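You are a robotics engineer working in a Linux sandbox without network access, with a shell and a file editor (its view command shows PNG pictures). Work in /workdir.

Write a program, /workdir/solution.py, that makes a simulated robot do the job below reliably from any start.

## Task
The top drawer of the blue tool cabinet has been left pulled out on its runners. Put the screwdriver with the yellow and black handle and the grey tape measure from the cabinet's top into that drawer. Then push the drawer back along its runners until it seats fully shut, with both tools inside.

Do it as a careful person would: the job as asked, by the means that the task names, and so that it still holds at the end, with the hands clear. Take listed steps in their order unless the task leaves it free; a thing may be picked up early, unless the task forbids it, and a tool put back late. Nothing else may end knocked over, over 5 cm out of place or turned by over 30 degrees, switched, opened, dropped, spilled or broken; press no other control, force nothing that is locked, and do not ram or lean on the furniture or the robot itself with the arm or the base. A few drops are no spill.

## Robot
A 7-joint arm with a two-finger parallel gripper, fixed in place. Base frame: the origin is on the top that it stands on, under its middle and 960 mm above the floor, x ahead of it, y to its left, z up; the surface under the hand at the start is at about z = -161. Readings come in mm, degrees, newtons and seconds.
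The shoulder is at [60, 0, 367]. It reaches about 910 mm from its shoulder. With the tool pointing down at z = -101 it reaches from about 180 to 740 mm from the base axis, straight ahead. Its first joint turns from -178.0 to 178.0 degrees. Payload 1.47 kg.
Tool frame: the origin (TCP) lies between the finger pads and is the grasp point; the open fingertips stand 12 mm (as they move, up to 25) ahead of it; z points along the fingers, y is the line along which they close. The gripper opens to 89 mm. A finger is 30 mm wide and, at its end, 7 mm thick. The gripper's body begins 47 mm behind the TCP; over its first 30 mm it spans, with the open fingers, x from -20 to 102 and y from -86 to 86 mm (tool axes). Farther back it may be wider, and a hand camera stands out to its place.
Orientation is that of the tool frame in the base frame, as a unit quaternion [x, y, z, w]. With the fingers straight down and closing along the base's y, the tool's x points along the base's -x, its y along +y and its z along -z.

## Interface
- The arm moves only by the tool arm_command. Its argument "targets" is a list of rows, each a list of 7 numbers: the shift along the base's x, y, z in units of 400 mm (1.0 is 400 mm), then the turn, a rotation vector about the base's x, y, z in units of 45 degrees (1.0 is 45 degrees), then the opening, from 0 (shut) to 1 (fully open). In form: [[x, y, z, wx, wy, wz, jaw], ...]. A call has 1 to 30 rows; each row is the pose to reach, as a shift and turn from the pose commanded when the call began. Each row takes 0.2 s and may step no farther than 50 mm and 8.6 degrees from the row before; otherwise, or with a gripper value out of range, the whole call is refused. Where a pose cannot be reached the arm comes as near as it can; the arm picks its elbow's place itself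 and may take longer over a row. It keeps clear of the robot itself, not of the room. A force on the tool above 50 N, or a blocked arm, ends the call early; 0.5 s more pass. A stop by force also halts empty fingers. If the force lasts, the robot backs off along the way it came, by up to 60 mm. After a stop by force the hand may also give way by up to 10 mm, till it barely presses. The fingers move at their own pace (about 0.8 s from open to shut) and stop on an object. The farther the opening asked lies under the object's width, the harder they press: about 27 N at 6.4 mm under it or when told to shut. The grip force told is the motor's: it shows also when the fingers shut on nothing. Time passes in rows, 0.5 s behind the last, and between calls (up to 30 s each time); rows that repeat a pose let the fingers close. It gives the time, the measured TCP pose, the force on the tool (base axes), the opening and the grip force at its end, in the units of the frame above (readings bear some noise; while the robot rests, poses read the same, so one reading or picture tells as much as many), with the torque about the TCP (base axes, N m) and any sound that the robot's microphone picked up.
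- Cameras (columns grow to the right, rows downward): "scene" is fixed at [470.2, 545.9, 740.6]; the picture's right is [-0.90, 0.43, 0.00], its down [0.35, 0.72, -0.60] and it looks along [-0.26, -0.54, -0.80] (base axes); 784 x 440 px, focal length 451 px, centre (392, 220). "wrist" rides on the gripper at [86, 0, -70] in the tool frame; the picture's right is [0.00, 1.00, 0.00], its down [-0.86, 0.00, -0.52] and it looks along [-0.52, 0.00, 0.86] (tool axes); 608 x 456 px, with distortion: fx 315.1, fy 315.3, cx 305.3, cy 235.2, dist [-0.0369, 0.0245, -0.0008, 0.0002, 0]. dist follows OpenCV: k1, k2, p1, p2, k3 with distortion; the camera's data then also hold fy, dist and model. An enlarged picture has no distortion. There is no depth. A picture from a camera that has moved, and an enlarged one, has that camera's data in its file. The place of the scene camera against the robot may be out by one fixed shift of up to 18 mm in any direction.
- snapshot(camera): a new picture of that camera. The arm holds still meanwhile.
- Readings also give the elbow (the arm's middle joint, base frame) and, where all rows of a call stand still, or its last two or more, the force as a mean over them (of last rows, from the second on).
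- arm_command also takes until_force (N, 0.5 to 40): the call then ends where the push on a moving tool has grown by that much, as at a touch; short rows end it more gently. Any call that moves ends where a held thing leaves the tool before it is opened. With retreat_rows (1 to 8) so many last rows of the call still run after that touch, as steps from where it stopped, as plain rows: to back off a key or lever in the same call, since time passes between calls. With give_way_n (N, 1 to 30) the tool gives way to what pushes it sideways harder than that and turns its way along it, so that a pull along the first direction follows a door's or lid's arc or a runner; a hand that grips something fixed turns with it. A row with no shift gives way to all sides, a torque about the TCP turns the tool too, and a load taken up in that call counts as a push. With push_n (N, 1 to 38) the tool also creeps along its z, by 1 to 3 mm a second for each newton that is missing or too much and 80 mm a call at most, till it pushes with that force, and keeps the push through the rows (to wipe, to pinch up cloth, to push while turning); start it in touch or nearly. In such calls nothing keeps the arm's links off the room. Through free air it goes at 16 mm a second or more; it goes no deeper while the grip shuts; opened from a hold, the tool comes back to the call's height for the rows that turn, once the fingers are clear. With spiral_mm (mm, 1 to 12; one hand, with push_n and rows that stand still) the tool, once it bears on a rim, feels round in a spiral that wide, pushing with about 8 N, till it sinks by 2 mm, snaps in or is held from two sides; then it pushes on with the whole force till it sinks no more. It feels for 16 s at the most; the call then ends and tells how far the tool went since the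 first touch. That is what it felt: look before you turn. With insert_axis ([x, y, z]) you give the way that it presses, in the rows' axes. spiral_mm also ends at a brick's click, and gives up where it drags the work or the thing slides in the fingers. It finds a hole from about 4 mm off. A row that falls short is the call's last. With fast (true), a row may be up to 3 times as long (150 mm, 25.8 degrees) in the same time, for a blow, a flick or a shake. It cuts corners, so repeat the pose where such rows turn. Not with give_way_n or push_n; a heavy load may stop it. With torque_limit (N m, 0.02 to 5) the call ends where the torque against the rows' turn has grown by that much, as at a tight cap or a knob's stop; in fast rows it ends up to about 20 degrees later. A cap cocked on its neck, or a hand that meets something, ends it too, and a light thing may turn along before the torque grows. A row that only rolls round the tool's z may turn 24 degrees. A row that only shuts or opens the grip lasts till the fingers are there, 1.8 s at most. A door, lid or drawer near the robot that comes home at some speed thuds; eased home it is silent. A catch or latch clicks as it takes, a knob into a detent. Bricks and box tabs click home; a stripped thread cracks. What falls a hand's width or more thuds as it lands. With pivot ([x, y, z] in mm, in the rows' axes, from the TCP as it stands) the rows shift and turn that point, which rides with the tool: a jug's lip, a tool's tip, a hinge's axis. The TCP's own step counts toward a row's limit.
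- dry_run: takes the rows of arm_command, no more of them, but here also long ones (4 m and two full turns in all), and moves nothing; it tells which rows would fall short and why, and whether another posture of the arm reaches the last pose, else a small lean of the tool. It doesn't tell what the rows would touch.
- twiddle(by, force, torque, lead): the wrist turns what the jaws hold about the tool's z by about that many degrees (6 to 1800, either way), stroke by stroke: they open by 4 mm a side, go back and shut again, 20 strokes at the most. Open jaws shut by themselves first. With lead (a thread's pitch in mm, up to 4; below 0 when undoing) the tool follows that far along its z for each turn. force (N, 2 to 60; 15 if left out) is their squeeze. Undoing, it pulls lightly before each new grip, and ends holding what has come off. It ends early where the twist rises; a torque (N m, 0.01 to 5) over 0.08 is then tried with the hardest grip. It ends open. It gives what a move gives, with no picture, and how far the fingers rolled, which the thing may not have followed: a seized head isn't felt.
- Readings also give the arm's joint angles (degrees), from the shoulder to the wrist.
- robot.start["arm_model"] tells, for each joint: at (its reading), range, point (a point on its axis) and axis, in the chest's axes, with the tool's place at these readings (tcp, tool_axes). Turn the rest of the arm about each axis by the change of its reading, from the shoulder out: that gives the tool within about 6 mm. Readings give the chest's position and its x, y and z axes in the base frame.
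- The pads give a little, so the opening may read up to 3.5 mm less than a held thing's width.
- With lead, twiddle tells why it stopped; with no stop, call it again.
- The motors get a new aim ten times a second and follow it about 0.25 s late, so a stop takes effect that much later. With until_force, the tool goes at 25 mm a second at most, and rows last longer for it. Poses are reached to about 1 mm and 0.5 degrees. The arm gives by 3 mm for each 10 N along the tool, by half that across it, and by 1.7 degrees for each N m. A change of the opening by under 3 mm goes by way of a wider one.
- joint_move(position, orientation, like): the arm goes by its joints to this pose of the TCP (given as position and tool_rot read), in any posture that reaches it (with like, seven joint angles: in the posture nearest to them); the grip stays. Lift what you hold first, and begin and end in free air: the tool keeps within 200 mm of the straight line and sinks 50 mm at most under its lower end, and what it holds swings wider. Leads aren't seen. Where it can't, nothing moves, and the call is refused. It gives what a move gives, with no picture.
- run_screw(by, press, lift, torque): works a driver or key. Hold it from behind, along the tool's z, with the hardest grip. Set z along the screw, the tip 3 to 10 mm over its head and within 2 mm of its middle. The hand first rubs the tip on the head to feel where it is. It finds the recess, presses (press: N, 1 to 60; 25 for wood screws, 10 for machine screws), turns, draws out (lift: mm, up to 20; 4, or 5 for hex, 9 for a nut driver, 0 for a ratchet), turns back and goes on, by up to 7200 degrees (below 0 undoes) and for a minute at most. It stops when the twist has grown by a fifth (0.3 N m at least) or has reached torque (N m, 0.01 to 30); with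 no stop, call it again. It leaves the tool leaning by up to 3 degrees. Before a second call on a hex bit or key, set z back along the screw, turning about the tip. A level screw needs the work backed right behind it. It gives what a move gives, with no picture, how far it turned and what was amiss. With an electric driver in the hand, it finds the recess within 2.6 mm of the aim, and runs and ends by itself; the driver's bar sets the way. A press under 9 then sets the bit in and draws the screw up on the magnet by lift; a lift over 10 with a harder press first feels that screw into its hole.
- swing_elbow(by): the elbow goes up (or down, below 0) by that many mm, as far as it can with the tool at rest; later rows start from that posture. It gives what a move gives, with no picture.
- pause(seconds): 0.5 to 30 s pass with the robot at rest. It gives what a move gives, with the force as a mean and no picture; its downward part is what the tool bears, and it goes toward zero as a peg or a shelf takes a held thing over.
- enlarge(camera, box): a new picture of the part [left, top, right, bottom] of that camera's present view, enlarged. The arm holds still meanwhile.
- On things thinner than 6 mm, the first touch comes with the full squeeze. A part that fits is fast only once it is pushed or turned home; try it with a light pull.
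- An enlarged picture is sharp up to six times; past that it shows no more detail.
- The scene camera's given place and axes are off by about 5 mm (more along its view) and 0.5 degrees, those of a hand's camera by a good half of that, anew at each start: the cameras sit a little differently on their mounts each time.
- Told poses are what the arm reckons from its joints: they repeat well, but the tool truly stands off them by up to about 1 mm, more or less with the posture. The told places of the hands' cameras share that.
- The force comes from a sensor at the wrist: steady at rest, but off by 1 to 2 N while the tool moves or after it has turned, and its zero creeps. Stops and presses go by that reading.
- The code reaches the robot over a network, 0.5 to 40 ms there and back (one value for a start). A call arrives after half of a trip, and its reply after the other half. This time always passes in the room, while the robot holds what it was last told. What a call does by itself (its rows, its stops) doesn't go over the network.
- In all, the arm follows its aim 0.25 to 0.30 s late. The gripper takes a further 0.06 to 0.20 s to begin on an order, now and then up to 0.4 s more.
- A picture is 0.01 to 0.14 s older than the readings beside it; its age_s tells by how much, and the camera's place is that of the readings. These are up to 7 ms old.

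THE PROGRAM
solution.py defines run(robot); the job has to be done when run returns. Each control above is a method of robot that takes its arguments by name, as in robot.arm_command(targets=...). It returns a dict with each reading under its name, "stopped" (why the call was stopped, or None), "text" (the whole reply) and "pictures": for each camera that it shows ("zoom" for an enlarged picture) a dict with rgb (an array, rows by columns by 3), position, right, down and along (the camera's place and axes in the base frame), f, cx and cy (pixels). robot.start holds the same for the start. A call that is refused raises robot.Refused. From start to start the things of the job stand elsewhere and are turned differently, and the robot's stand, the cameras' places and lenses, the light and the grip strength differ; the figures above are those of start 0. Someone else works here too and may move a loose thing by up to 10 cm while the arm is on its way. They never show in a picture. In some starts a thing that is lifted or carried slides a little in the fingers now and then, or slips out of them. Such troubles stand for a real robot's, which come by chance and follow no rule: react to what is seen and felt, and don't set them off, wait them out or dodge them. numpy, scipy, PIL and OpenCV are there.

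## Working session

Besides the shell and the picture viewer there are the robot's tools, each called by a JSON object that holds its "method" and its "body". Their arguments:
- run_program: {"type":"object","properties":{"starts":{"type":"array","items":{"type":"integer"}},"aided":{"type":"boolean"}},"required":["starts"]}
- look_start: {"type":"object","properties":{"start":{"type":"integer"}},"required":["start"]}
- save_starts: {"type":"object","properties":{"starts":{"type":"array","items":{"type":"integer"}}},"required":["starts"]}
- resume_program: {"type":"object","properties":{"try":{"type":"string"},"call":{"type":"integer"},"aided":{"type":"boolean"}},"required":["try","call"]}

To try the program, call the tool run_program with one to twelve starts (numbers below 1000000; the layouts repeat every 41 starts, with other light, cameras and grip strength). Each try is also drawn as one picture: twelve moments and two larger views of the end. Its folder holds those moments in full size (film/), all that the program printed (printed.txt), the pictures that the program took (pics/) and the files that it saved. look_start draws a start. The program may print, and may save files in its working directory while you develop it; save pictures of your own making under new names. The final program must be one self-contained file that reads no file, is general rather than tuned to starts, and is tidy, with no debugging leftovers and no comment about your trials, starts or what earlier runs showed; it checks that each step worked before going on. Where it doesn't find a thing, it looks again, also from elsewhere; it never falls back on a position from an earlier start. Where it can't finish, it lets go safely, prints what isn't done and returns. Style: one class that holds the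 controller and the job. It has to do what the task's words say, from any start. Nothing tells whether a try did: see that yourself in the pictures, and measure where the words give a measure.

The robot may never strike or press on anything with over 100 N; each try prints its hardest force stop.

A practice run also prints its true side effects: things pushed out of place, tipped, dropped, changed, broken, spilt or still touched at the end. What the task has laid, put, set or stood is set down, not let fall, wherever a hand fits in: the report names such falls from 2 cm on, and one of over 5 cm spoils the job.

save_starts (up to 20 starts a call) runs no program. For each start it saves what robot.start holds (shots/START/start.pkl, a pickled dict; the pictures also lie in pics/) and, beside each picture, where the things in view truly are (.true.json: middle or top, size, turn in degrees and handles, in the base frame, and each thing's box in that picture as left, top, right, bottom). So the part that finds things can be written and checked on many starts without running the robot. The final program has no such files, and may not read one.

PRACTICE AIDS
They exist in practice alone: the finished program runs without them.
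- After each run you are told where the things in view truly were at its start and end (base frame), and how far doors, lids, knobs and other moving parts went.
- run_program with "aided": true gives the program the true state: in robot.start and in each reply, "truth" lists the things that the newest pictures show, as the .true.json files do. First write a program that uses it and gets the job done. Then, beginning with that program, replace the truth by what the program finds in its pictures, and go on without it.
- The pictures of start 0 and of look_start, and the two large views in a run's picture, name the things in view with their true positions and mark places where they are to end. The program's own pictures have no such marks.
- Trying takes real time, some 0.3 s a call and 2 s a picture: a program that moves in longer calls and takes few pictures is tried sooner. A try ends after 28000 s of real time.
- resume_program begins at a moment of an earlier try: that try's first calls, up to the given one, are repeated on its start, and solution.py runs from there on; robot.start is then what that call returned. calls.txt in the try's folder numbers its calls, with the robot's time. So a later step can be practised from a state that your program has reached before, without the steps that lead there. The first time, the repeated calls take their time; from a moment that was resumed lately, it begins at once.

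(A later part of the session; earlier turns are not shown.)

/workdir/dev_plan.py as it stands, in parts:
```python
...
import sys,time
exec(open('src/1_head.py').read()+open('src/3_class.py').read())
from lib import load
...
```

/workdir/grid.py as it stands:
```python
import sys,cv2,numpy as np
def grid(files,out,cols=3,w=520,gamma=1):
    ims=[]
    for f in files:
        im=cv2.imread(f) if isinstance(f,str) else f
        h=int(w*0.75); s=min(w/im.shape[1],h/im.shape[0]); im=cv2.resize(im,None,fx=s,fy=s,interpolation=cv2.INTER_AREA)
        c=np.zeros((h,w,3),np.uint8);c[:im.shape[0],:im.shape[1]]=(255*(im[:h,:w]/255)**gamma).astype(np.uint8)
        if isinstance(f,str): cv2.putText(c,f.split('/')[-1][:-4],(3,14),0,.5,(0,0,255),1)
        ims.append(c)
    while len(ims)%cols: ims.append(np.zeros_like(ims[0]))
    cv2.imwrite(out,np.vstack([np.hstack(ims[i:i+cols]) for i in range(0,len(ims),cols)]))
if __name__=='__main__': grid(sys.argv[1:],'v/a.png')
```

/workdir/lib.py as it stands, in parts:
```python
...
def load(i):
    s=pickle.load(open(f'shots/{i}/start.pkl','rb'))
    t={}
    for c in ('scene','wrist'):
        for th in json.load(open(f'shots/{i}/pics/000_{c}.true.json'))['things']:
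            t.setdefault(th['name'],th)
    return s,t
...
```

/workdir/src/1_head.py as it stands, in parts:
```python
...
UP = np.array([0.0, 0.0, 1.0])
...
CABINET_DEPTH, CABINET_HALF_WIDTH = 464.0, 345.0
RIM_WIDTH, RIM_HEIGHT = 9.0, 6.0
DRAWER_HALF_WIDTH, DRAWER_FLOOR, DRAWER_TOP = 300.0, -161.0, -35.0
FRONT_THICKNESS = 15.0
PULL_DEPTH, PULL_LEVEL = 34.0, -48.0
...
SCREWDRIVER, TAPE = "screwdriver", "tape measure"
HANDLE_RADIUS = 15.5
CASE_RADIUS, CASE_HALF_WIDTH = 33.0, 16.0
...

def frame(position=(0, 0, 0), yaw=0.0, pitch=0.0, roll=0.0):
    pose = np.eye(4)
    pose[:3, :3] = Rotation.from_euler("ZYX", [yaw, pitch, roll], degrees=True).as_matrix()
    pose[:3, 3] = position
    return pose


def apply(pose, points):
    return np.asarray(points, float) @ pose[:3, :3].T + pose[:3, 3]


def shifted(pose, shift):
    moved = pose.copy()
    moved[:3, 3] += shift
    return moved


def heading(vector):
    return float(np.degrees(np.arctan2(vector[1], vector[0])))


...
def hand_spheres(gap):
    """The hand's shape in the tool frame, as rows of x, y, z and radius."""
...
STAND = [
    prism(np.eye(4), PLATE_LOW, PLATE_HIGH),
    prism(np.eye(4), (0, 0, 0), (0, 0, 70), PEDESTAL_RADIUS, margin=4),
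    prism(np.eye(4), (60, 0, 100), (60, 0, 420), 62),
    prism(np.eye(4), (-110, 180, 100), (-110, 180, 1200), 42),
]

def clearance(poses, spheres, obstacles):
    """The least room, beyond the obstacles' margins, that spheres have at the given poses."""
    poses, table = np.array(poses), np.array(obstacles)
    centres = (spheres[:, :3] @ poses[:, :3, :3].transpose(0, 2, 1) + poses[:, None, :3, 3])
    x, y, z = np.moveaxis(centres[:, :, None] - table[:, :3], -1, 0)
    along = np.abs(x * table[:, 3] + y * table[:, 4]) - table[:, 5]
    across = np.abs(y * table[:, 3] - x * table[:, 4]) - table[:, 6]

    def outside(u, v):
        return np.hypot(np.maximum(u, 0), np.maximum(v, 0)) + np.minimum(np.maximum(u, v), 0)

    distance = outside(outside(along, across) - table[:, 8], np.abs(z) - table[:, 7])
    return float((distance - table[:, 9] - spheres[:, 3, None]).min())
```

View /workdir/v/a.png

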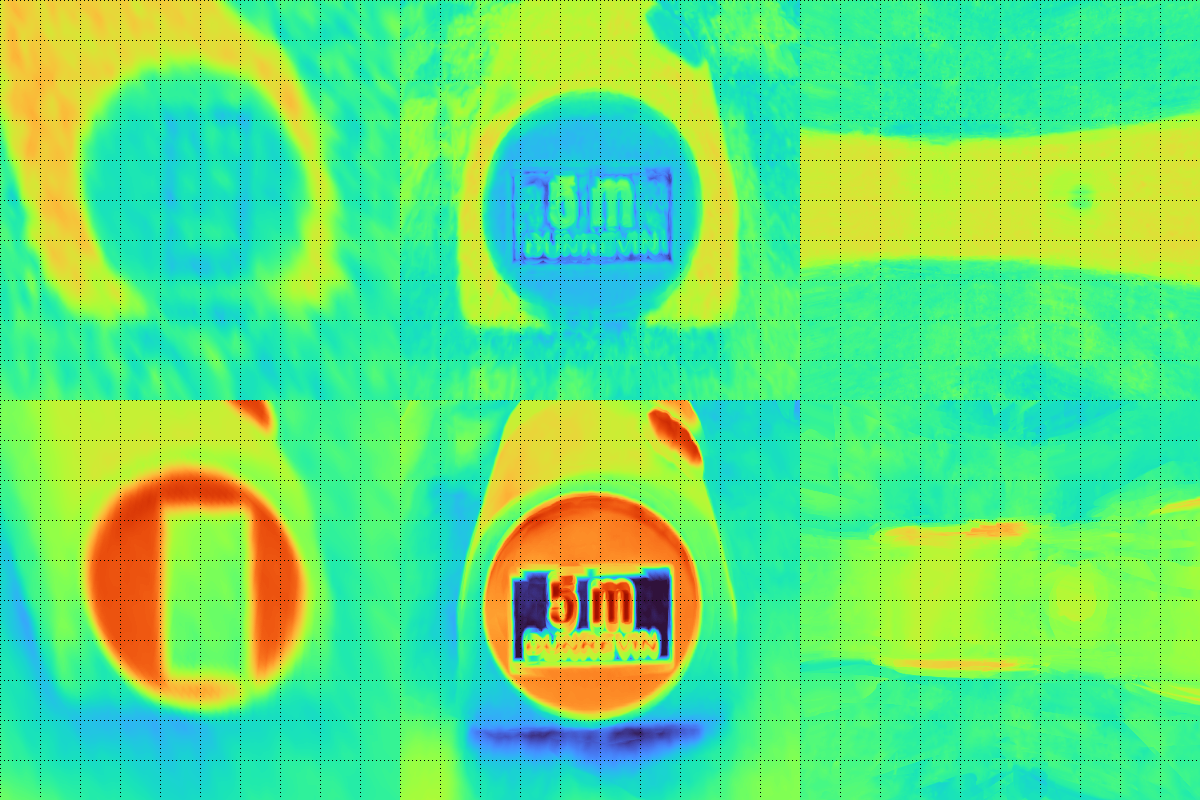

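```bash
cd /workdir; python - <<'E'
s=open('src/1_head.py').read()
i=s.index('def clearance(')
s=s[:i]+'''def distances(points, obstacles):
    """How far each point lies outside each obstacle."""
    table = np.array(obstacles)
    x, y, z = np.moveaxis(points[..., None, :] - table[:, :3], -1, 0)
    along = np.abs(x * table[:, 3] + y * table[:, 4]) - table[:, 5]
    across = np.abs(y * table[:, 3] - x * table[:, 4]) - table[:, 6]

    def outside(u, v):
        return np.hypot(np.maximum(u, 0), np.maximum(v, 0)) + np.minimum(np.maximum(u, v), 0)

    return outside(outside(along, across) - table[:, 8], np.abs(z) - table[:, 7])


def clearance(poses, spheres, obstacles):
    """The least room, beyond the obstacles' margins, that spheres have at the given poses."""
    poses, margins = np.array(poses), np.array(obstacles)[:, 9]
    centres = spheres[:, :3] @ poses[:, :3, :3].transpose(0, 2, 1) + poses[:, None, :3, 3]
    return float((distances(centres, obstacles) - margins - spheres[:, 3, None]).min())
'''
open('src/1_head.py','w').write(s)
E
cat > src/2_vision.py <<'E'


# A thing is found by laying a model of its surface over a picture. A model lists, for each
# tone, the patches that should show it, as rows of a point and of a normal as long as the
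# patch's area. A view maps each tone from -1 (absent) over 0 (hidden) to 1 (present).

def strip(first, last, normal, width, spacing):
    """Patches along a straight strip."""
    length = np.linalg.norm(np.subtract(last, first))
    count = int(np.ceil(length / spacing))
    return [(*point, *np.multiply(normal, width * length / count))
            for point in np.linspace(first, last, 2 * count + 1)[1::2]]


def rim_model(spacing):
    """The blue rim round the cabinet's dark top."""
    model = {"blue": [], "not blue": []}
    for yaw, reach, half in ((0, CABINET_DEPTH / 2, CABINET_HALF_WIDTH), (90, CABINET_HALF_WIDTH, CABINET_DEPTH / 2)):
        for side in (frame((-CABINET_DEPTH / 2, 0, 0), yaw + turn) for turn in (0, 180)):
            for tone, inset, level, normal, width in (
                    ("blue", 2.3, RIM_HEIGHT, UP, 4.5), ("blue", 6.7, RIM_HEIGHT, UP, 4.5),
                    ("blue", RIM_WIDTH, RIM_HEIGHT / 2, -side[:3, 0], RIM_HEIGHT),
                    ("not blue", 13, 2, UP, 5), ("not blue", 18, 2, UP, 5), ("not blue", 28, 0, UP, 5)):
                ends = apply(side, [(reach - inset, sign * (half - inset), level) for sign in (-1, 1)])
                model[tone] += strip(*ends, normal, width, spacing)
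    return model


def front_model():
    """The drawer's blue front and its bright pull, with x = 0 at the front's face."""
    def across(x, level, normal, width):
        return strip((x, -DRAWER_HALF_WIDTH, level), (x, DRAWER_HALF_WIDTH, level), normal, width, 15)

    return {"blue": sum((across(-x, DRAWER_TOP, UP, 5) for x in (2.5, 7.5, 12.5)), []),
            "not blue": sum((across(x, PULL_LEVEL + 6, UP, 5) for x in (10, 16, 22, 28)), []),
            "pale": sum((across(x, PULL_LEVEL + 6, UP, 2) for x in (10, 16, 22, 28)), [])}


def screwdriver_model():
    """Yellow butt, dark grip, yellow collar and bright shaft."""
    model = {"yellow": [], "not yellow": [], "pale": []}
    outline = np.array([(-104, 0), (-103.5, 5), (-103, 10), (-98, 14), (-92, 15), (-86, 15.5), (-80, 15.5),
                        (-65, 16), (-50, 16), (-33, 14), (-26, 12), (-19, 12), (-12, 14), (-5, 14), (0, 11),
                        (0.5, 3), *[(x, 3) for x in range(8, 89, 8)]])
    for first, last in zip(outline, outline[1:]):
        (x, radius), (run, rise) = (first + last) / 2, last - first
        tone = "pale" if x > 1 else "not yellow" if -86 < x < -26 else "yellow"
        weight = radius * np.pi / 8 * (2 if tone == "pale" else 1)
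        for angle in np.arange(16) * np.pi / 8:
            way = np.array([np.cos(angle), np.sin(angle)])
            model[tone].append((x, *radius * way, -rise * weight, *run * weight * way))
    return model


def tape_model():
    """A brownish grey arch with a bright button, and on each side a bright disc with a dark middle."""
    model = {"brown": [], "not brown": [], "pale": []}
    radius, step = CASE_RADIUS + 1, 4.0
    for y in np.arange(-12, 13, step):
        for angle in np.arange(step / 2, np.pi * radius, step) / radius:
            way = np.array([np.cos(angle), 0, np.sin(angle)])
            button = np.hypot((angle - np.radians(50)) * radius, y) < 8
            model["pale" if button else "brown"].append((*(radius * way + (0, y, 0)), *step ** 2 * way))
        for sign in (-1, 1):
            model["brown"] += strip((sign * radius, y, -CASE_RADIUS), (sign * radius, y, 0), (sign, 0, 0), step, step)
        model["brown"] += strip((-radius, y, -CASE_RADIUS), (radius, y, -CASE_RADIUS), -UP, step, step)
    for x, z, (sign, wide, high) in product(np.arange(-32, 33, step), np.arange(-32, 33, step),
                                            ((-1, 21, 13), (1, 13, 23))):
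        if np.hypot(x, max(z, 0)) < radius:
            tone = "brown" if np.hypot(x, z) > 27 else "not brown" if abs(x) < wide and abs(z) < high else "pale"
            model[tone].append((x, sign * (CASE_HALF_WIDTH - 1), z, 0, sign * step ** 2, 0))
    return model


# For each tool: its model, its telling tone, the points that show it, and its ways of resting.
LOOKS = {
    SCREWDRIVER: SimpleNamespace(model=screwdriver_model(), tone="yellow", marks=((-13, 0, 0), (-94, 0, 0)),
                                 rests=[frame((0, 0, HANDLE_RADIUS))]),
    TAPE: SimpleNamespace(model=tape_model(), tone="brown", marks=((0, 0, 0), (0, 12, 0), (0, -12, 0)),
                          rests=[frame((0, 0, CASE_RADIUS)), frame((0, 0, CASE_HALF_WIDTH), roll=90),
                                 frame((0, 0, CASE_HALF_WIDTH), roll=-90)]),
}


def ramp(values, low, high):
    return np.clip(2 * (values - low) / (high - low) - 1, -1, 1).astype(np.float32)


def make_view(picture, hand, gap):
    """A picture freed of its lens and colour cast, with what the robot hides in it."""
    lens = np.array([[picture["f"], 0, picture["cx"]], [0, picture.get("fy", picture["f"]), picture["cy"]], [0, 0, 1]])
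    rgb = cv2.undistort(picture["rgb"], lens, np.array(picture.get("dist", np.zeros(5)), float))
    logs = np.log(cv2.GaussianBlur(rgb.astype(np.float32), (0, 0), 1.0) + 6)
    grey = logs.mean(axis=2)
    hue = logs - grey[..., None]
    red, green, blue = np.moveaxis(hue - np.median(hue[grey < np.median(grey)], axis=0), -1, 0)
    small = cv2.resize(grey * 45, None, fx=0.25, fy=0.25, interpolation=cv2.INTER_AREA).astype(np.uint8)
    contrast = grey - cv2.resize(cv2.medianBlur(small, 29), grey.shape[::-1]) / 45
    view = SimpleNamespace(position=np.array(picture["position"], float), f=picture["f"], grey=grey,
                           matrix=lens @ [picture[axis] for axis in ("right", "down", "along")],
                           warmth=red - blue, contrast=contrast)
    view.tones = {"blue": ramp(blue - red, 0.25, 0.55),
                  "yellow": np.minimum(ramp(green - blue, 0.25, 0.55), ramp(red - green, -0.1, 0.0)),
                  "green": ramp(green - np.maximum(red, blue), 0.1, 0.3),
                  "pale": np.minimum(ramp(contrast, 0.05, 0.45), -ramp(np.abs(red - blue), 0.2, 0.4))}
    columns, rows = np.meshgrid(np.arange(grey.shape[1]), np.arange(grey.shape[0]))
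    view.rays = np.dstack([columns, rows, np.ones_like(rows)]) @ np.linalg.inv(view.matrix).T
    view.clear = ~hidden_by_robot(view, hand, gap)
    return view


def project(view, points):
    """The pixels at which points are seen, and their depths."""
    scaled = (points - view.position) @ view.matrix.T
    depth = np.maximum(scaled[..., 2:], 1e-3)
    return scaled[..., :2] / depth, depth[..., 0]


def spots(view, level, every=1):
    """Where the pixels' rays meet a level."""
    rays = view.rays[::every, ::every]
    return view.position + rays * (level - view.position[2]) / np.minimum(rays[..., 2:], -1e-3)


def sample(view, image, points):
    """An image's values where points are seen; 0 outside the picture."""
    pixels = np.clip(project(view, points)[0] + 1.5, 0, np.add(image.shape[::-1], 1)).astype(int)
    return np.pad(image, 1)[pixels[..., 1], pixels[..., 0]]


def silhouette(view, pose, spheres):
    """The pixels that spheres cover."""
    mask = np.zeros(view.grey.shape, np.uint8)
    for pixel, depth, radius in zip(*project(view, apply(pose, spheres[:, :3])), spheres[:, 3]):
        if depth > 2 * radius:
            cv2.circle(mask, tuple(int(value) for value in pixel), int(view.f * radius / depth), 1, -1)
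    return mask > 0


def hidden_by_robot(view, hand, gap):
    stand = np.any([distances(spots(view, level, 6), STAND).min(axis=-1) < 6
                    for level in np.arange(0, view.position[2], 14)], axis=0)
    stand = cv2.resize(stand.astype(np.uint8), view.grey.shape[::-1], interpolation=cv2.INTER_NEAREST)
    return (stand > 0) | silhouette(view, hand, hand_spheres(gap) + (0, 0, 0, 2.5))


def agreement(view, tones, model, poses):
    """For each pose, the area of the model that the picture bears out, and the most there could be."""
    poses = np.array(poses)
    turns, found, possible = poses[:, :3, :3].transpose(0, 2, 1), 0.0, 1e-6
    for tone, patches in model.items():
        patches = np.array(patches)
        points = patches[:, :3] @ turns + poses[:, None, :3, 3]
        sight = view.position - points
        shown = np.maximum((patches[:, 3:] @ turns * sight).sum(axis=-1), 0) / np.linalg.norm(sight, axis=-1)
        values = sample(view, tones[tone.split()[-1]], points)
        if tone.startswith("not"):
            found -= (shown * np.maximum(values, 0)).sum(axis=1)
        else:
            found += (shown * values).sum(axis=1)
            possible += shown.sum(axis=1)
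    return found, possible


def best_match(view, tones, model, poses):
    """The pose that fits best, with the share of the model that fits."""
    parts = [agreement(view, tones, model, poses[k:k + 500]) for k in range(0, len(poses), 500)]
    found, possible = np.concatenate(parts, axis=1)
    best = np.argmax(found)
    return SimpleNamespace(pose=poses[best], area=found[best], score=found[best] / possible[best])


def polish(view, tones, model, pose, step, turn):
    """Shift and turn a pose on its level, in ever finer steps, until it fits best."""
    for scale in (1, 1, 1, 0.5, 0.5, 0.5, 0.25, 0.25, 0.25, 0.12, 0.12):
        centred = shifted(pose, -pose[:3, 3])
        poses = [frame(pose[:3, 3] + scale * step * np.array([x, y, 0]), scale * turn * yaw) @ centred
                 for x, y, yaw in product((0, -1, 1), repeat=3)]
        match = best_match(view, tones, model, poses)
        pose = match.pose
    return match


def find_rim(view, guess=None):
    """The cabinet's pose from its rim: near a guess, or anywhere under the robot's stand."""
    tones = {"blue": view.tones["blue"] * view.clear}
    if guess is None:
        turns = [frame(yaw=yaw) for yaw in range(0, 180, 3)]
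        shifts = product(range(60, int(CABINET_DEPTH) - 59, 12), range(-288, 289, 12))
    else:
        turns = [guess @ frame(yaw=yaw) for yaw in range(-4, 5)]
        shifts = product(range(-48, 49, 6), repeat=2)
    shifts = np.array([frame((x, y, 0)) for x, y in shifts])
    thick = {"blue": cv2.dilate(tones["blue"], np.ones((5, 5)))}
    outline = {"blue": [(*patch[:3], *UP) for patch in rim_model(50)["blue"][::2]]}
    pose = best_match(view, thick, outline, np.concatenate([turn @ shifts for turn in turns])).pose
    return polish(view, tones, rim_model(10), pose, 4, 0.6)


def find_front(view, cabinet):
    """How far the drawer stands out of a cabinet."""
    tones = {tone: image * view.clear for tone, image in view.tones.items()}
    match = best_match(view, tones, front_model(), [cabinet @ frame((x, 0, 0)) for x in range(40, 450)])
    match.extension = np.linalg.norm(match.pose[:3, 3] - cabinet[:3, 3])
    return match
E
cat > t_cab.py <<'E'
import time,sys
exec(open('src/1_head.py').read()+open('src/2_vision.py').read())
from lib import load
def truecab(t):
    d=t['top tool cabinet drawer']; a=np.array(d['axis']);a/=np.linalg.norm(a); h=np.array(d['handles'][0])-252*a;h[2]=0
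    return frame(h,heading(a))
def handof(s):
    pose=frame(s['position']);pose[:3,:3]=Rotation.from_quat(s['tool_rot']).as_matrix();return pose
def one(i):
    s,t=load(i);C=truecab(t);t0=time.time()
    v=make_view(s['pictures']['scene'],handof(s),s['finger_gap']);t1=time.time()
    m=find_rim(v)
    opts=[m.pose,m.pose@frame((-CABINET_DEPTH,0,0),180)]
    fr=[find_front(v,o) for o in opts];k=int(fr[1].area>fr[0].area)
    E=np.linalg.inv(C)@opts[k]
    return f"{i:2d} rim {m.score:.2f} err {E[:2,3].round()} {heading(E[:3,0]):.1f} front {fr[k].score:.2f} other {fr[1-k].score:.2f} ext {fr[k].extension:.0f} t {t1-t0:.1f} {time.time()-t1:.1f}"
if __name__=='__main__':
    from multiprocessing import Pool
    print('\n'.join(Pool().map(one,range(40))))
E
nproc; OMP_NUM_THREADS=1 python t_cab.py
```

```text
2
 0 rim 0.39 err [-5.  6.] -0.1 front 0.21 other 0.13 ext 220 t 0.2 0.7
 1 rim 0.20 err [ -5. -23.] 0.9 front 0.53 other 0.00 ext 212 t 0.1 0.7
 2 rim 0.54 err [-11.  -2.] -0.6 front 0.48 other 0.29 ext 219 t 0.1 0.7
 3 rim 0.44 err [12. -3.] -0.3 front 0.38 other 0.00 ext 222 t 0.2 0.7
 4 rim 0.49 err [-14. -13.] 0.2 front 0.48 other 0.16 ext 219 t 0.1 0.7
 5 rim 0.52 err [-1. 13.] 0.1 front 0.54 other 0.11 ext 222 t 0.2 0.7
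 6 rim 0.49 err [-4. -4.] 1.0 front 0.19 other 0.10 ext 223 t 0.1 0.7
 7 rim 0.43 err [  2. -19.] 0.1 front 0.14 other 0.12 ext 221 t 0.2 0.7
 8 rim 0.32 err [-17. -17.] -0.1 front 0.31 other 0.14 ext 222 t 0.1 0.7
 9 rim 0.63 err [-8. 14.] 0.3 front 0.38 other 0.27 ext 224 t 0.2 0.7
10 rim 0.48 err [-3.  9.] 0.6 front 0.42 other 0.00 ext 222 t 0.2 0.7
11 rim 0.27 err [ -7. -29.] 0.6 front 0.31 other 0.00 ext 214 t 0.1 0.7
12 rim 0.44 err [-28.  -3.] -0.3 front 0.65 other 0.17 ext 226 t 0.1 0.7
13 rim 0.22 err [8. 8.] 0.2 front 0.51 other 0.00 ext 217 t 0.1 0.7
14 rim 0.40 err [-7.  1.] -0.9 front 0.27 other 0.12 ext 218 t 0.1 0.7
15 rim 0.39 err [-7. -1.] -0.2 front 0.19 other 0.12 ext 217 t 0.1 0.7
16 rim 0.44 err [  9. -11.] 0.2 front 0.46 other 0.11 ext 219 t 0.1 0.7
17 rim 0.60 err [-2.  1.] 0.2 front 0.62 other -0.72 ext 220 t 0.2 0.7
18 rim 0.45 err [-6.  8.] -0.4 front 0.46 other 0.34 ext 216 t 0.1 0.7
19 rim 0.37 err [ 5. 43.] 0.1 front 0.37 other 0.00 ext 221 t 0.1 0.7
20 rim 0.52 err [14.  8.] -0.1 front 0.40 other 0.00 ext 223 t 0.2 0.7
21 rim 0.30 err [-12.  -4.] 0.7 front 0.64 other 0.31 ext 224 t 0.1 0.7
22 rim 0.25 err [  5. -14.] 0.4 front 0.77 other 0.00 ext 226 t 0.1 0.7
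23 rim 0.19 err [-11.   1.] 0.4 front 0.66 other -0.06 ext 216 t 0.1 0.7
24 rim 0.04 err [19. -5.] 1.5 front 0.30 other 0.18 ext 208 t 0.2 0.7
25 rim 0.51 err [ 4. 20.] 0.7 front 0.36 other 0.00 ext 225 t 0.2 0.7
26 rim 0.41 err [-23.   3.] 0.2 front 0.90 other 0.05 ext 223 t 0.2 0.7
27 rim 0.44 err [1. 9.] 0.0 front 0.23 other 0.19 ext 215 t 0.1 0.7
28 rim 0.65 err [-6. 12.] -0.1 front 0.40 other -0.26 ext 222 t 0.2 0.7
29 rim 0.38 err [-15.  -3.] -0.2 front 0.68 other 0.24 ext 226 t 0.2 0.7
30 rim 0.35 err [-14.  18.] -0.3 front 0.52 other 0.39 ext 225 t 0.1 0.7
31 rim 0.43 err [3. 5.] -0.1 front 0.44 other 0.09 ext 220 t 0.1 0.7
32 rim 0.57 err [ -2. -14.] 0.1 front 0.18 other 0.08 ext 222 t 0.1 0.7
33 rim 0.38 err [-7. 14.] -0.1 front 0.51 other 0.19 ext 224 t 0.1 0.7
34 rim 0.18 err [17. -1.] 0.3 front 0.36 other 0.17 ext 205 t 0.1 0.7
35 rim 0.70 err [-5. 20.] 0.2 front 0.55 other 0.41 ext 222 t 0.1 0.7
36 rim 0.64 err [-7. 11.] 0.1 front 0.67 other 0.18 ext 220 t 0.2 0.7
37 rim 0.33 err [18. 12.] 0.0 front 0.06 other 0.00 ext 214 t 0.1 0.7
38 rim 0.49 err [-5. -8.] -0.2 front 0.47 other 0.06 ext 221 t 0.1 0.7
39 rim 0.10 err [-5. -7.] -0.4 front 0.20 other 0.07 ext 225 t 0.1 0.7
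```

```bash
cd /workdir; cat > t_show.py <<'E'
exec(open('t_cab.py').read().split("def one")[0])
ims=[]
for i in (24,39,37):
    s,t=load(i);v=make_view(s['pictures']['scene'],handof(s),s['finger_gap'])
    m=np.dstack([v.tones['blue'],v.tones['pale'],v.tones['yellow']]);m=((m+1)*127).astype(np.uint8);m[~v.clear]=m[~v.clear]//2+60
    ims.append(np.hstack([s['pictures']['scene']['rgb'][...,::-1],m]))
cv2.imwrite('v/a.png',np.vstack(ims))
E
python t_show.py
```

```text
(no output)
```

View /workdir/v/a.png

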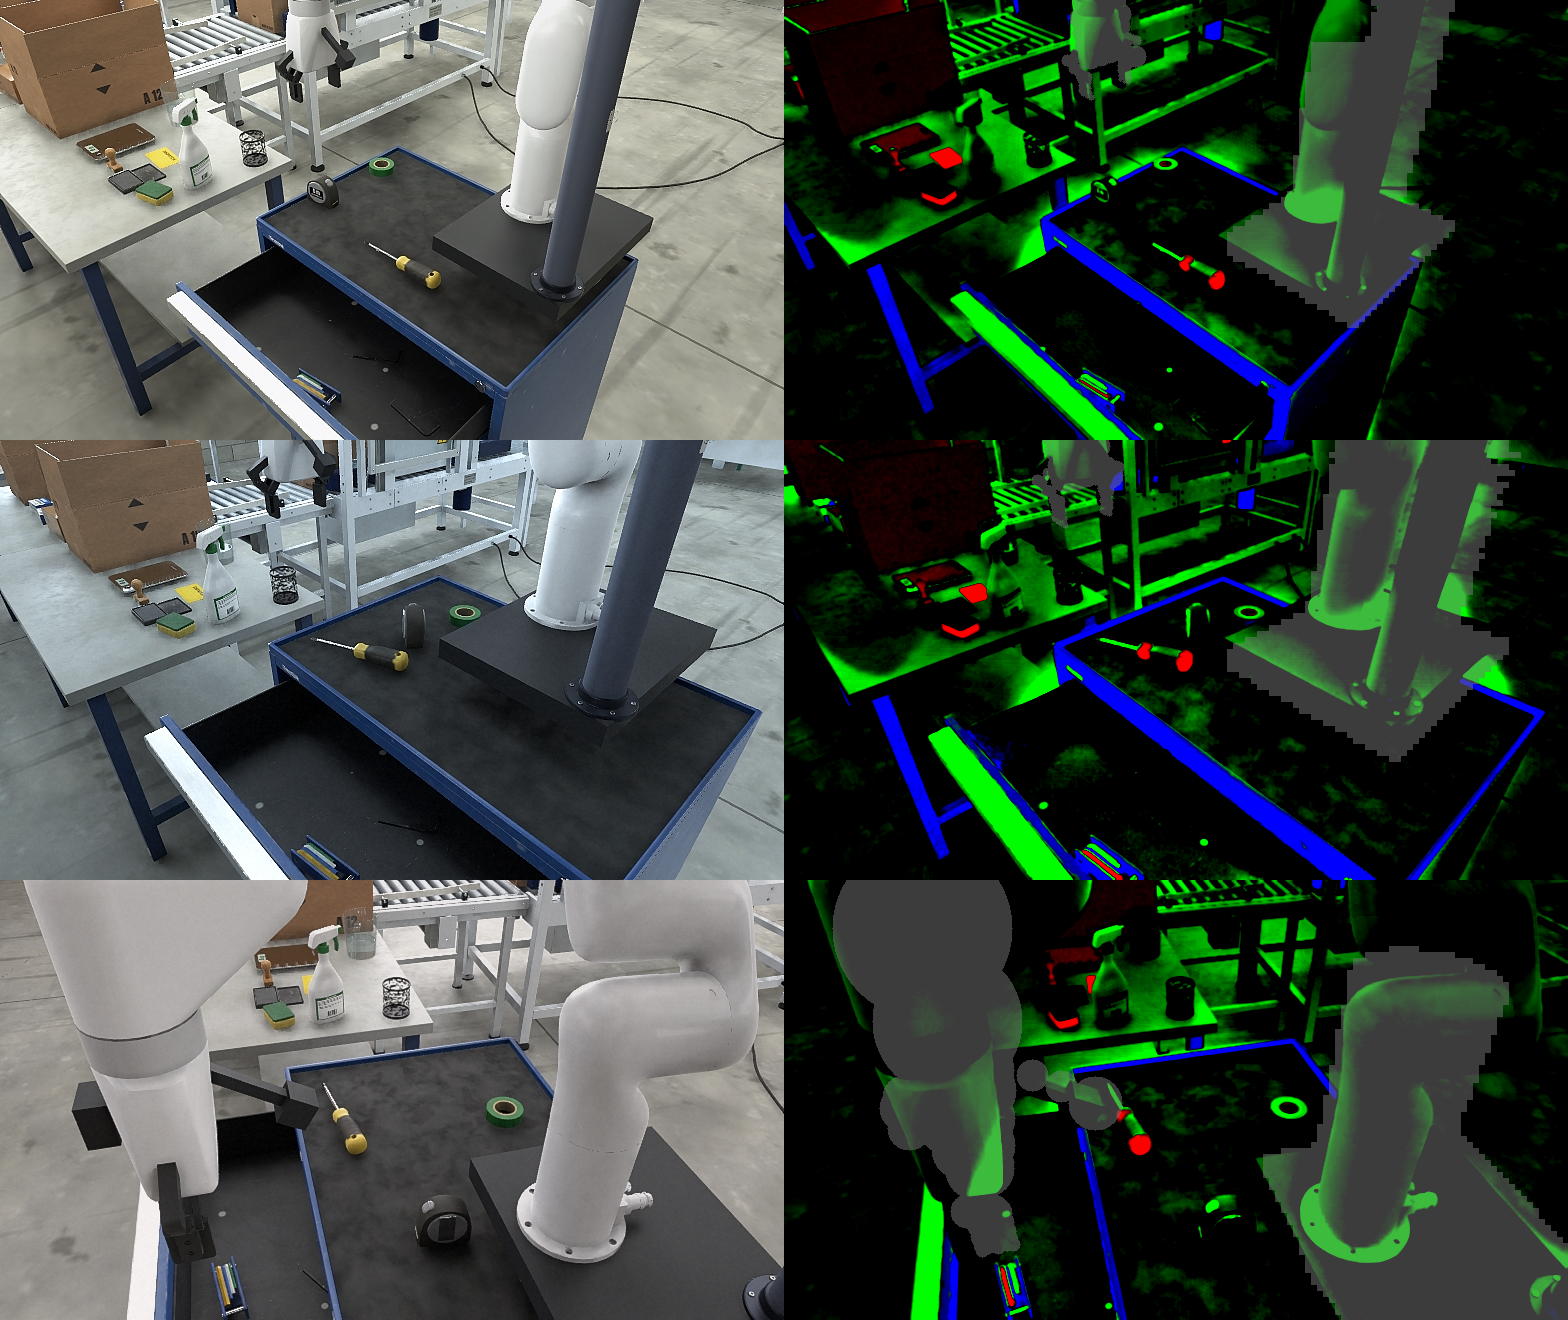

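```bash
cd /workdir; python - <<'E'
s=open('src/2_vision.py').read()
s=s.replace("for x in range(40, 450)])","for x in range(100, 450)])")
s+='''

def surface(view, cabinet, extension, level):
    """What a view shows of the cabinet's top (level 0) or of the drawer's floor."""
    inverse = np.linalg.inv(cabinet)

    def passes(height, low, high):
        points = apply(inverse, spots(view, height))[..., :2]
        return np.all((points > low) & (points < high), axis=-1)

    if level == 0:
        high = np.array([-RIM_WIDTH, CABINET_HALF_WIDTH - RIM_WIDTH])
        low = np.array([RIM_WIDTH - CABINET_DEPTH, -high[1]])
        clear, own = view.clear, view.clear & passes(0, low, high)
    else:
        high = np.array([extension - FRONT_THICKNESS, DRAWER_HALF_WIDTH])
        low = np.array([-200, -high[1]])
        clear = own = view.clear & passes(DRAWER_TOP, (0, low[1]), high) & passes(RIM_HEIGHT, (0, -np.inf), np.inf)
    if own.sum() < 2000:
        return None
    warmth = view.warmth - np.median(view.warmth[own])
    trust = own * (ramp(np.exp(view.grey), 16, 36) + 1) / 2
    brown = np.minimum(np.minimum(ramp(warmth, 0.03, 0.085), -ramp(warmth, 0.25, 0.35)), trust)
    tones = {tone: image * clear for tone, image in {**view.tones, "brown": brown}.items()}
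    return SimpleNamespace(view=view, cabinet=cabinet, level=level, low=low, high=high, own=own, tones=tones)


def plan_view(ground, image, height, cell):
    """An image of a surface as seen from straight above, and the points of its cells."""
    xs, ys = (np.arange(low + cell / 2, high, cell) for low, high in zip(ground.low, ground.high))
    points = apply(ground.cabinet, np.dstack([*np.meshgrid(xs, ys), np.full((len(ys), len(xs)), ground.level + height)]))
    return sample(ground.view, image, points), points


def find_tool(ground, name):
    """The best match of a tool on a surface, or None."""
    looks, matches = LOOKS[name], []
    for rest in looks.rests:
        plan, points = plan_view(ground, np.maximum(ground.tones[looks.tone], 0), rest[2, 3], 4)
        plan = cv2.GaussianBlur(plan.astype(np.float32), (0, 0), 2.5)
        peaks = np.argwhere((plan == cv2.dilate(plan, np.ones((13, 13)))) & (plan > 0.15))
        for row, column in sorted(peaks, key=lambda peak: -plan[tuple(peak)])[:4]:
            for mark in looks.marks:
                poses = [frame(points[row, column] - rest[:3, 3], yaw) @ rest @ frame(np.negative(mark))
                         for yaw in range(0, 360, 6)]
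                matches.append(best_match(ground.view, ground.tones, looks.model, poses))
    matches = sorted(matches, key=lambda match: -match.area)[:5]
    matches = [polish(ground.view, ground.tones, looks.model, match.pose, 5, 5) for match in matches]
    return max(matches, key=lambda match: match.area, default=None)
'''
open('src/2_vision.py','w').write(s)
E
cat > t_tools.py <<'E'
import pickle,glob
exec(open('t_cab.py').read().split("def one")[0])
NAMES={SCREWDRIVER:'cross screwdriver',TAPE:'tape measure'}
def one(r):
    S=pickle.load(open(r+'/shots.pkl','rb'));i=int(r.split('start')[1])%41
    T={t['name']:t for t in S[0]['truth']};C=truecab(T);out=[]
    v=make_view(S[0]['pic'],S[0]['hand'],S[0]['gap']);t0=time.time()
    m=find_rim(v,C@frame((20,-30,0),1.5));E=np.linalg.inv(C)@m.pose;C=m.pose
    out.append(f"{r} rim {m.score:.2f} err {E[:2,3].round(1)} {heading(E[:3,0]):.1f} t {time.time()-t0:.1f}")
    rec=[]
    for k,s in enumerate(S[:-1]):
        v=make_view(s['pic'],s['hand'],s['gap']);T={t['name']:t for t in s['truth']}
        for level in (0,DRAWER_FLOOR):
            g=surface(v,C,220,level)
            if g is None: continue
            for n in NAMES:
                t0=time.time();m=find_tool(g,n);t=T.get(NAMES[n])
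                there=t is not None and abs(t['centre'][2]-level-LOOKS[n].rests[0][2,3])<4
                held=t is not None and not any(abs(t['centre'][2]-l-LOOKS[n].rests[0][2,3])<4 for l in (0,-161))
                d=dict(run=r,k=k,n=n,level=level,there=there,held=held,score=m.score if m else -1,area=m.area if m else 0,dt=time.time()-t0,gap=s['gap'])
                if there:
                    P=frame(t['centre'],t['yaw'])
                    ones={a:v.clear*1.0 if level==0 else g.own*1.0 for a in g.tones}
                    f,p=agreement(v,ones,{a:b for a,b in LOOKS[n].model.items() if not a.startswith('not')},[P]);d['vis']=float(f[0]/p[0])
                    d['dist']=float(np.linalg.norm(v.position-t['centre']))
                    if m:
                        E=np.linalg.inv(P)@m.pose;d['e']=E[:3,3].round(1);d['yaw']=round(heading(E[:3,0]),1);d['up']=m.pose[2,2]>.9
                rec.append(d)
    return out,rec
if __name__=='__main__':
    from multiprocessing import Pool
    R=Pool().map(one,sorted(glob.glob('runs/00[678]*')))
    for o,_ in R: print(*o)
    pickle.dump([d for _,r in R for d in r],open('rec.pkl','wb'))
E
cat > t_rec.py <<'E'
import pickle,numpy as np
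R=pickle.load(open('rec.pkl','rb'))
for n in ('screwdriver','tape measure'):
  for level in (0,-161):
    A=[d for d in R if d['n']==n and d['level']==level and not d['held']]
    def ok(d): return 'e' in d and np.linalg.norm(d['e'])<12 and d['up'] and (abs(d['yaw'])<10 or n[0]=='t' and abs(d['yaw'])>170)
    good=[d for d in A if d['there'] and ok(d)];bad=[d for d in A if not(d['there'] and ok(d))]
    print('==',n,level,len(A),'time %.2f'%np.mean([d['dt'] for d in A]))
    G=[d for d in good if d['vis']>.8]
    print(' good',len(good),'scores(vis>.8)',np.percentile([d['score'] for d in G],[0,5,25,50,100]).round(2),'err mean',np.mean([d['e'] for d in G],0).round(1),'sd',np.std([d['e'] for d in G],0).round(1),'max',np.abs([d['e'] for d in G]).max(0),'yaw max',np.percentile([abs((d['yaw']+90)%180-90) for d in G],[50,95,100]).round(1))
    for d in sorted(bad,key=lambda d:-d['score'])[:6]: print('  false',d['run'][5:],d['k'],'%.2f'%d['score'],d['there'],round(d.get('vis',0),2),d.get('e'),d.get('yaw'),d.get('up'))
    for d in bad:
        if d['there'] and d['vis']>.6: print('  missed',d['run'][5:],d['k'],'%.2f'%d['score'],round(d['vis'],2),d.get('e'),d.get('yaw'),d.get('up'))
E
time OMP_NUM_THREADS=1 python t_tools.py; python t_rec.py
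```

```text
runs/006_start19 rim 0.45 err [ 3.  -1.3] -0.2 t 0.1
runs/007_start1 rim 0.21 err [ 1.8 -2.3] 1.3 t 0.1
runs/007_start22 rim 0.34 err [-1.3 -6.2] 0.6 t 0.1
runs/007_start25 rim 0.30 err [11.8  2.1] -0.2 t 0.1
runs/007_start28 rim 0.44 err [-3.3  6.8] 0.4 t 0.1
runs/007_start37 rim -0.02 err [ 16.3 -14.3] 0.5 t 0.1
runs/007_start7 rim 0.55 err [-0.3  3.4] 0.4 t 0.1
runs/008_start0 rim 0.46 err [-2.5 -2. ] 0.1 t 0.1
runs/008_start1 rim 0.22 err [ 2.1 -2.1] 1.3 t 0.1
runs/008_start10 rim 0.36 err [5.8 8.5] 0.0 t 0.1
runs/008_start12 rim 0.37 err [ 0.7 -9.9] -0.3 t 0.1
runs/008_start13 rim 0.44 err [1.9 2.5] 0.2 t 0.1
runs/008_start16 rim 0.23 err [ 2.3 -7.6] 0.3 t 0.1
runs/008_start2 rim 0.24 err [ 7.7 -3. ] 1.6 t 0.1
runs/008_start20 rim 0.31 err [ 3.2 11.9] -0.3 t 0.1
runs/008_start24 rim 0.41 err [-0.3 -3.1] 0.2 t 0.1
runs/008_start28 rim 0.44 err [-3.3  6.8] 0.4 t 0.1
runs/008_start40 rim 0.40 err [ 2.8 -0.4] -0.2 t 0.1
runs/008_start6 rim 0.25 err [2.8 9.7] 0.7 t 0.1
== screwdriver 0 208 time 0.04
 good 72 scores(vis>.8) [0.22 0.27 0.5  0.65 0.95] err mean [ 0.9 -0.8  0.5] sd [2.5 2.6 0.1] max [6.4 5.7 0.5] yaw max [0.8 2.6 3.9]
  false 008_start1 1 0.43 True 0.44 [-24.8  72.9   0.5] 46.0 True
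  false 007_start1 1 0.42 True 0.48 [-20.   68.    0.5] 41.0 True
  false 007_start22 3 0.40 True 0.87 [ -3.5 -33.6   0.5] -21.0 True
  false 007_start25 3 0.40 True 0.87 [ 0.9 25.8  0.5] 12.6 True
  false 008_start28 4 0.26 True 0.85 [-20.4   0.6   0.5] -179.6 True
  false 008_start24 2 0.12 True 0.8 [-157.4   88.6    0.5] 111.3 True
  missed 007_start22 3 0.40 0.87 [ -3.5 -33.6   0.5] -21.0 True
  missed 007_start25 3 0.40 0.87 [ 0.9 25.8  0.5] 12.6 True
  missed 007_start37 2 0.06 0.76 [-93.1  -0.6   0.5] -0.5 True
  missed 007_start37 3 -0.08 0.7 [-85.7  27.2   0.5] -24.5 True
  missed 008_start20 2 0.08 0.81 [-92.1   8.8   0.5] 1.3 True
  missed 008_start20 3 0.00 0.8 [-198.9   32.8    0.5] -177.8 True
  missed 008_start24 2 0.12 0.8 [-157.4   88.6    0.5] 111.3 True
  missed 008_start24 3 -0.27 0.77 [-212.9   53.3    0.5] 142.5 True
  missed 008_start28 4 0.26 0.85 [-20.4   0.6   0.5] -179.6 True
== screwdriver -161 160 time 0.06
 good 38 scores(vis>.8) [0.35 0.41 0.61 0.68 0.83] err mean [ 0.9 -0.8  0.5] sd [2.4 2.  0. ] max [5.4 6.3 0.5] yaw max [0.6 1.6 2.4]
  false 008_start12 11 0.48 True 0.39 [-18.6 -58.7   0.5] -38.0 True
  false 007_start25 11 0.34 True 1.0 [-9.3 -7.3  0.5] -90.9 True
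  false 007_start22 13 0.34 True 1.0 [-28.4  68.5   0.5] 47.4 True
  false 006_start19 10 0.09 True 0.0 [84.4  4.6  0.5] 138.7 True
  false 008_start12 10 0.08 True 0.87 [ 65.6 -58.3   0.5] -34.9 True
  false 006_start19 0 0.08 False 0 None None None
  missed 007_start22 13 0.34 1.0 [-28.4  68.5   0.5] 47.4 True
  missed 007_start25 11 0.34 1.0 [-9.3 -7.3  0.5] -90.9 True
  missed 007_start37 10 -0.19 1.0 [-139.5   43.1    0.5] 22.3 True
  missed 008_start12 10 0.08 0.87 [ 65.6 -58.3   0.5] -34.9 True
== tape measure 0 224 time 0.28
 good 40 scores(vis>.8) [0.29 0.37 0.51 0.63 0.89] err mean [ 0.6 -0.1  0. ] sd [3.1 2.3 0. ] max [8.5 5.3 0. ] yaw max [2.  7.6 7.9]
  false 008_start10 8 0.58 True 0.79 [ 16.2 -12.2  -1. ] -20.6 True
  false 008_start40 6 0.57 True 1.0 [12.7 -6.7 -0. ] -6.0 True
  false 008_start16 13 0.57 True 0.79 [ 0.7 -3.6 -1. ] -11.3 True
  false 008_start2 8 0.54 True 0.81 [20.1  5.8 -0. ] 13.9 True
  false 008_start24 8 0.51 True 0.81 [19.1 10.2 -0. ] 22.0 True
  false 008_start40 3 0.49 True 1.0 [ 15.5 -19.6  -0. ] -27.1 True
  missed 006_start19 0 -0.09 1.0 [38.3  4.3 -0. ] -154.4 True
  missed 006_start19 1 0.33 1.0 [-0.1  3.2 -0. ] 166.4 True
  missed 006_start19 8 0.09 0.79 [-62.5  32.   -0. ] 166.7 True
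  missed 007_start1 0 0.04 1.0 [-7.2 11.2 -0. ] 41.8 True
  missed 007_start1 8 0.40 0.7 [31.6 -2.8 -0. ] 177.2 True
  missed 007_start22 7 0.13 1.0 [-2.6 67.1 -5. ] -4.5 False
  missed 007_start22 8 0.07 0.7 [52.5 35.  -0. ] 73.1 True
  missed 007_start22 9 0.30 1.0 [-3.3 -1.4 -0. ] 20.5 True
  missed 007_start22 11 0.07 0.68 [53.4 40.2 -0. ] -105.2 True
  missed 007_start25 0 0.01 0.67 [-21.2   8.6  -0. ] 47.7 True
  missed 007_start25 7 0.32 1.0 [ 14.9 -74.6  -0. ] -82.8 True
  missed 007_start25 8 0.01 0.63 [  67.  -110.1   -5. ] -178.0 False
  missed 007_start28 0 0.27 1.0 [-1.7  9.8 -0. ] 31.0 True
  missed 007_start28 8 0.35 0.8 [  6.1 -14.2  -1. ] -25.9 True
  missed 007_start37 1 -0.17 1.0 [ 105.4 -222.5   -0. ] -104.2 True
  missed 007_start7 0 0.33 0.98 [-1.2  5.5  0. ] -10.1 True
  missed 007_start7 8 0.45 0.82 [67.9  2.7 -0. ] -1.0 True
  missed 008_start0 0 0.00 1.0 [  7.6 -14.2  -0. ] -139.6 True
  missed 008_start0 1 0.41 1.0 [ 2.4  4.4 -0. ] 162.5 True
  missed 008_start0 8 0.06 0.8 [  1.6 -14.4  -0. ] -158.6 True
  missed 008_start1 0 0.01 1.0 [ 184.6 -132.6   -0. ] 24.3 True
  missed 008_start1 10 0.41 0.69 [25.6 -2.4 -1. ] -5.1 True
  missed 008_start10 0 -0.30 1.0 [52.9 23.  -0. ] -140.0 True
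  missed 008_start10 8 0.58 0.79 [ 16.2 -12.2  -1. ] -20.6 True
  missed 008_start12 8 0.02 0.75 [-73.6 -33.4  -3. ] 4.1 True
  missed 008_start13 0 0.10 1.0 [ 1.2 -0.5 -0. ] -26.8 True
  missed 008_start13 10 0.33 0.71 [36.6  4.4 -0. ] 9.7 True
  missed 008_start16 1 0.32 1.0 [-2.7 -2.8 -0. ] 13.5 True
  missed 008_start16 7 0.30 0.98 [-12.1  26.8  -0. ] 50.2 True
  missed 008_start16 13 0.57 0.79 [ 0.7 -3.6 -1. ] -11.3 True
  missed 008_start2 0 0.38 1.0 [ 4.5 -3.4 -0. ] -10.1 True
  missed 008_start2 8 0.54 0.81 [20.1  5.8 -0. ] 13.9 True
  missed 008_start20 0 -0.10 0.91 [-16.9   1.8  -0. ] 53.1 True
  missed 008_start20 8 0.23 0.78 [-81.8  -5.4 -30. ] 9.8 False
  missed 008_start24 0 0.15 0.91 [26.7 29.2 -0. ] 98.1 True
  missed 008_start24 8 0.51 0.81 [19.1 10.2 -0. ] 22.0 True
  missed 008_start28 0 0.27 1.0 [-1.7  9.8 -0. ] 31.0 True
  missed 008_start28 10 0.35 0.8 [  4.4 -12.5  -1. ] -25.9 True
  missed 008_start40 3 0.49 1.0 [ 15.5 -19.6  -0. ] -27.1 True
  missed 008_start40 6 0.57 1.0 [12.7 -6.7 -0. ] -6.0 True
  missed 008_start40 7 0.27 1.0 [17.6 25.7 -0. ] -70.0 True
  missed 008_start40 8 0.32 1.0 [15.8 28.8 -0. ] -69.7 True
  missed 008_start40 10 0.20 0.79 [-37.   5.  -0.] -56.1 True
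  missed 008_start6 1 0.26 0.76 [  4.7 -20.3  -0. ] -31.0 True
  missed 008_start6 2 0.07 0.61 [-25.9  -1.6  -0. ] 153.6 True
  missed 008_start6 8 0.31 0.79 [33.  12.6 -2. ] 26.2 True
== tape measure -161 176 time 0.17
 good 38 scores(vis>.8) [0.27 0.47 0.69 0.78 0.96] err mean [ 0.3 -0.  -0.1] sd [2.4 2.4 0.2] max [5.6 4.8 1. ] yaw max [1.5 4.7 6.3]
  false 008_start0 5 1.00 False 0 None None None
  false 008_start24 5 0.92 False 0 None None None
  false 008_start20 5 0.88 False 0 None None None
  false 007_start37 5 0.80 False 0 None None None
  false 007_start7 5 0.78 False 0 None None None
  false 006_start19 5 0.77 False 0 None None None
real	1m24.808s
user	2m44.909s
sys	0m0.710s
```

```bash
cd /workdir; cat > t_over.py <<'E'
import pickle,sys
exec(open('t_cab.py').read().split("def one")[0])
from grid import grid
def draw(im,v,model,pose,col):
    for tone,p in model.items():
        if tone.startswith('not'): continue
        for u in project(v,apply(pose,np.array(p)[:,:3]))[0]:
            if np.abs(u).max()<2000: cv2.circle(im,tuple(int(a) for a in u.round()),0,col,-1)
ims=[]
for a in sys.argv[1:]:
    r,k=a.split(':');S=pickle.load(open(f'runs/{r}/shots.pkl','rb'));s=S[int(k)]
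    C=truecab({t['name']:t for t in S[0]['truth']})
    v=make_view(s['pic'],s['hand'],s['gap']);g=surface(v,C,220,0)
    m=np.dstack([g.tones['blue'],g.tones['pale'],np.maximum(g.tones['yellow'],g.tones['brown'])]);m=((m+1)*127).astype(np.uint8)
    draw(m,v,rim_model(10),C,(255,255,255))
    ims+=[s['pic']['rgb'][...,::-1],m]
cv2.imwrite('v/a.png',np.vstack([np.hstack(ims[i:i+2]) for i in range(0,len(ims),2)]))
E
python t_over.py 007_start37:0 008_start10:0 008_start24:2
```

```text
(no output)
```

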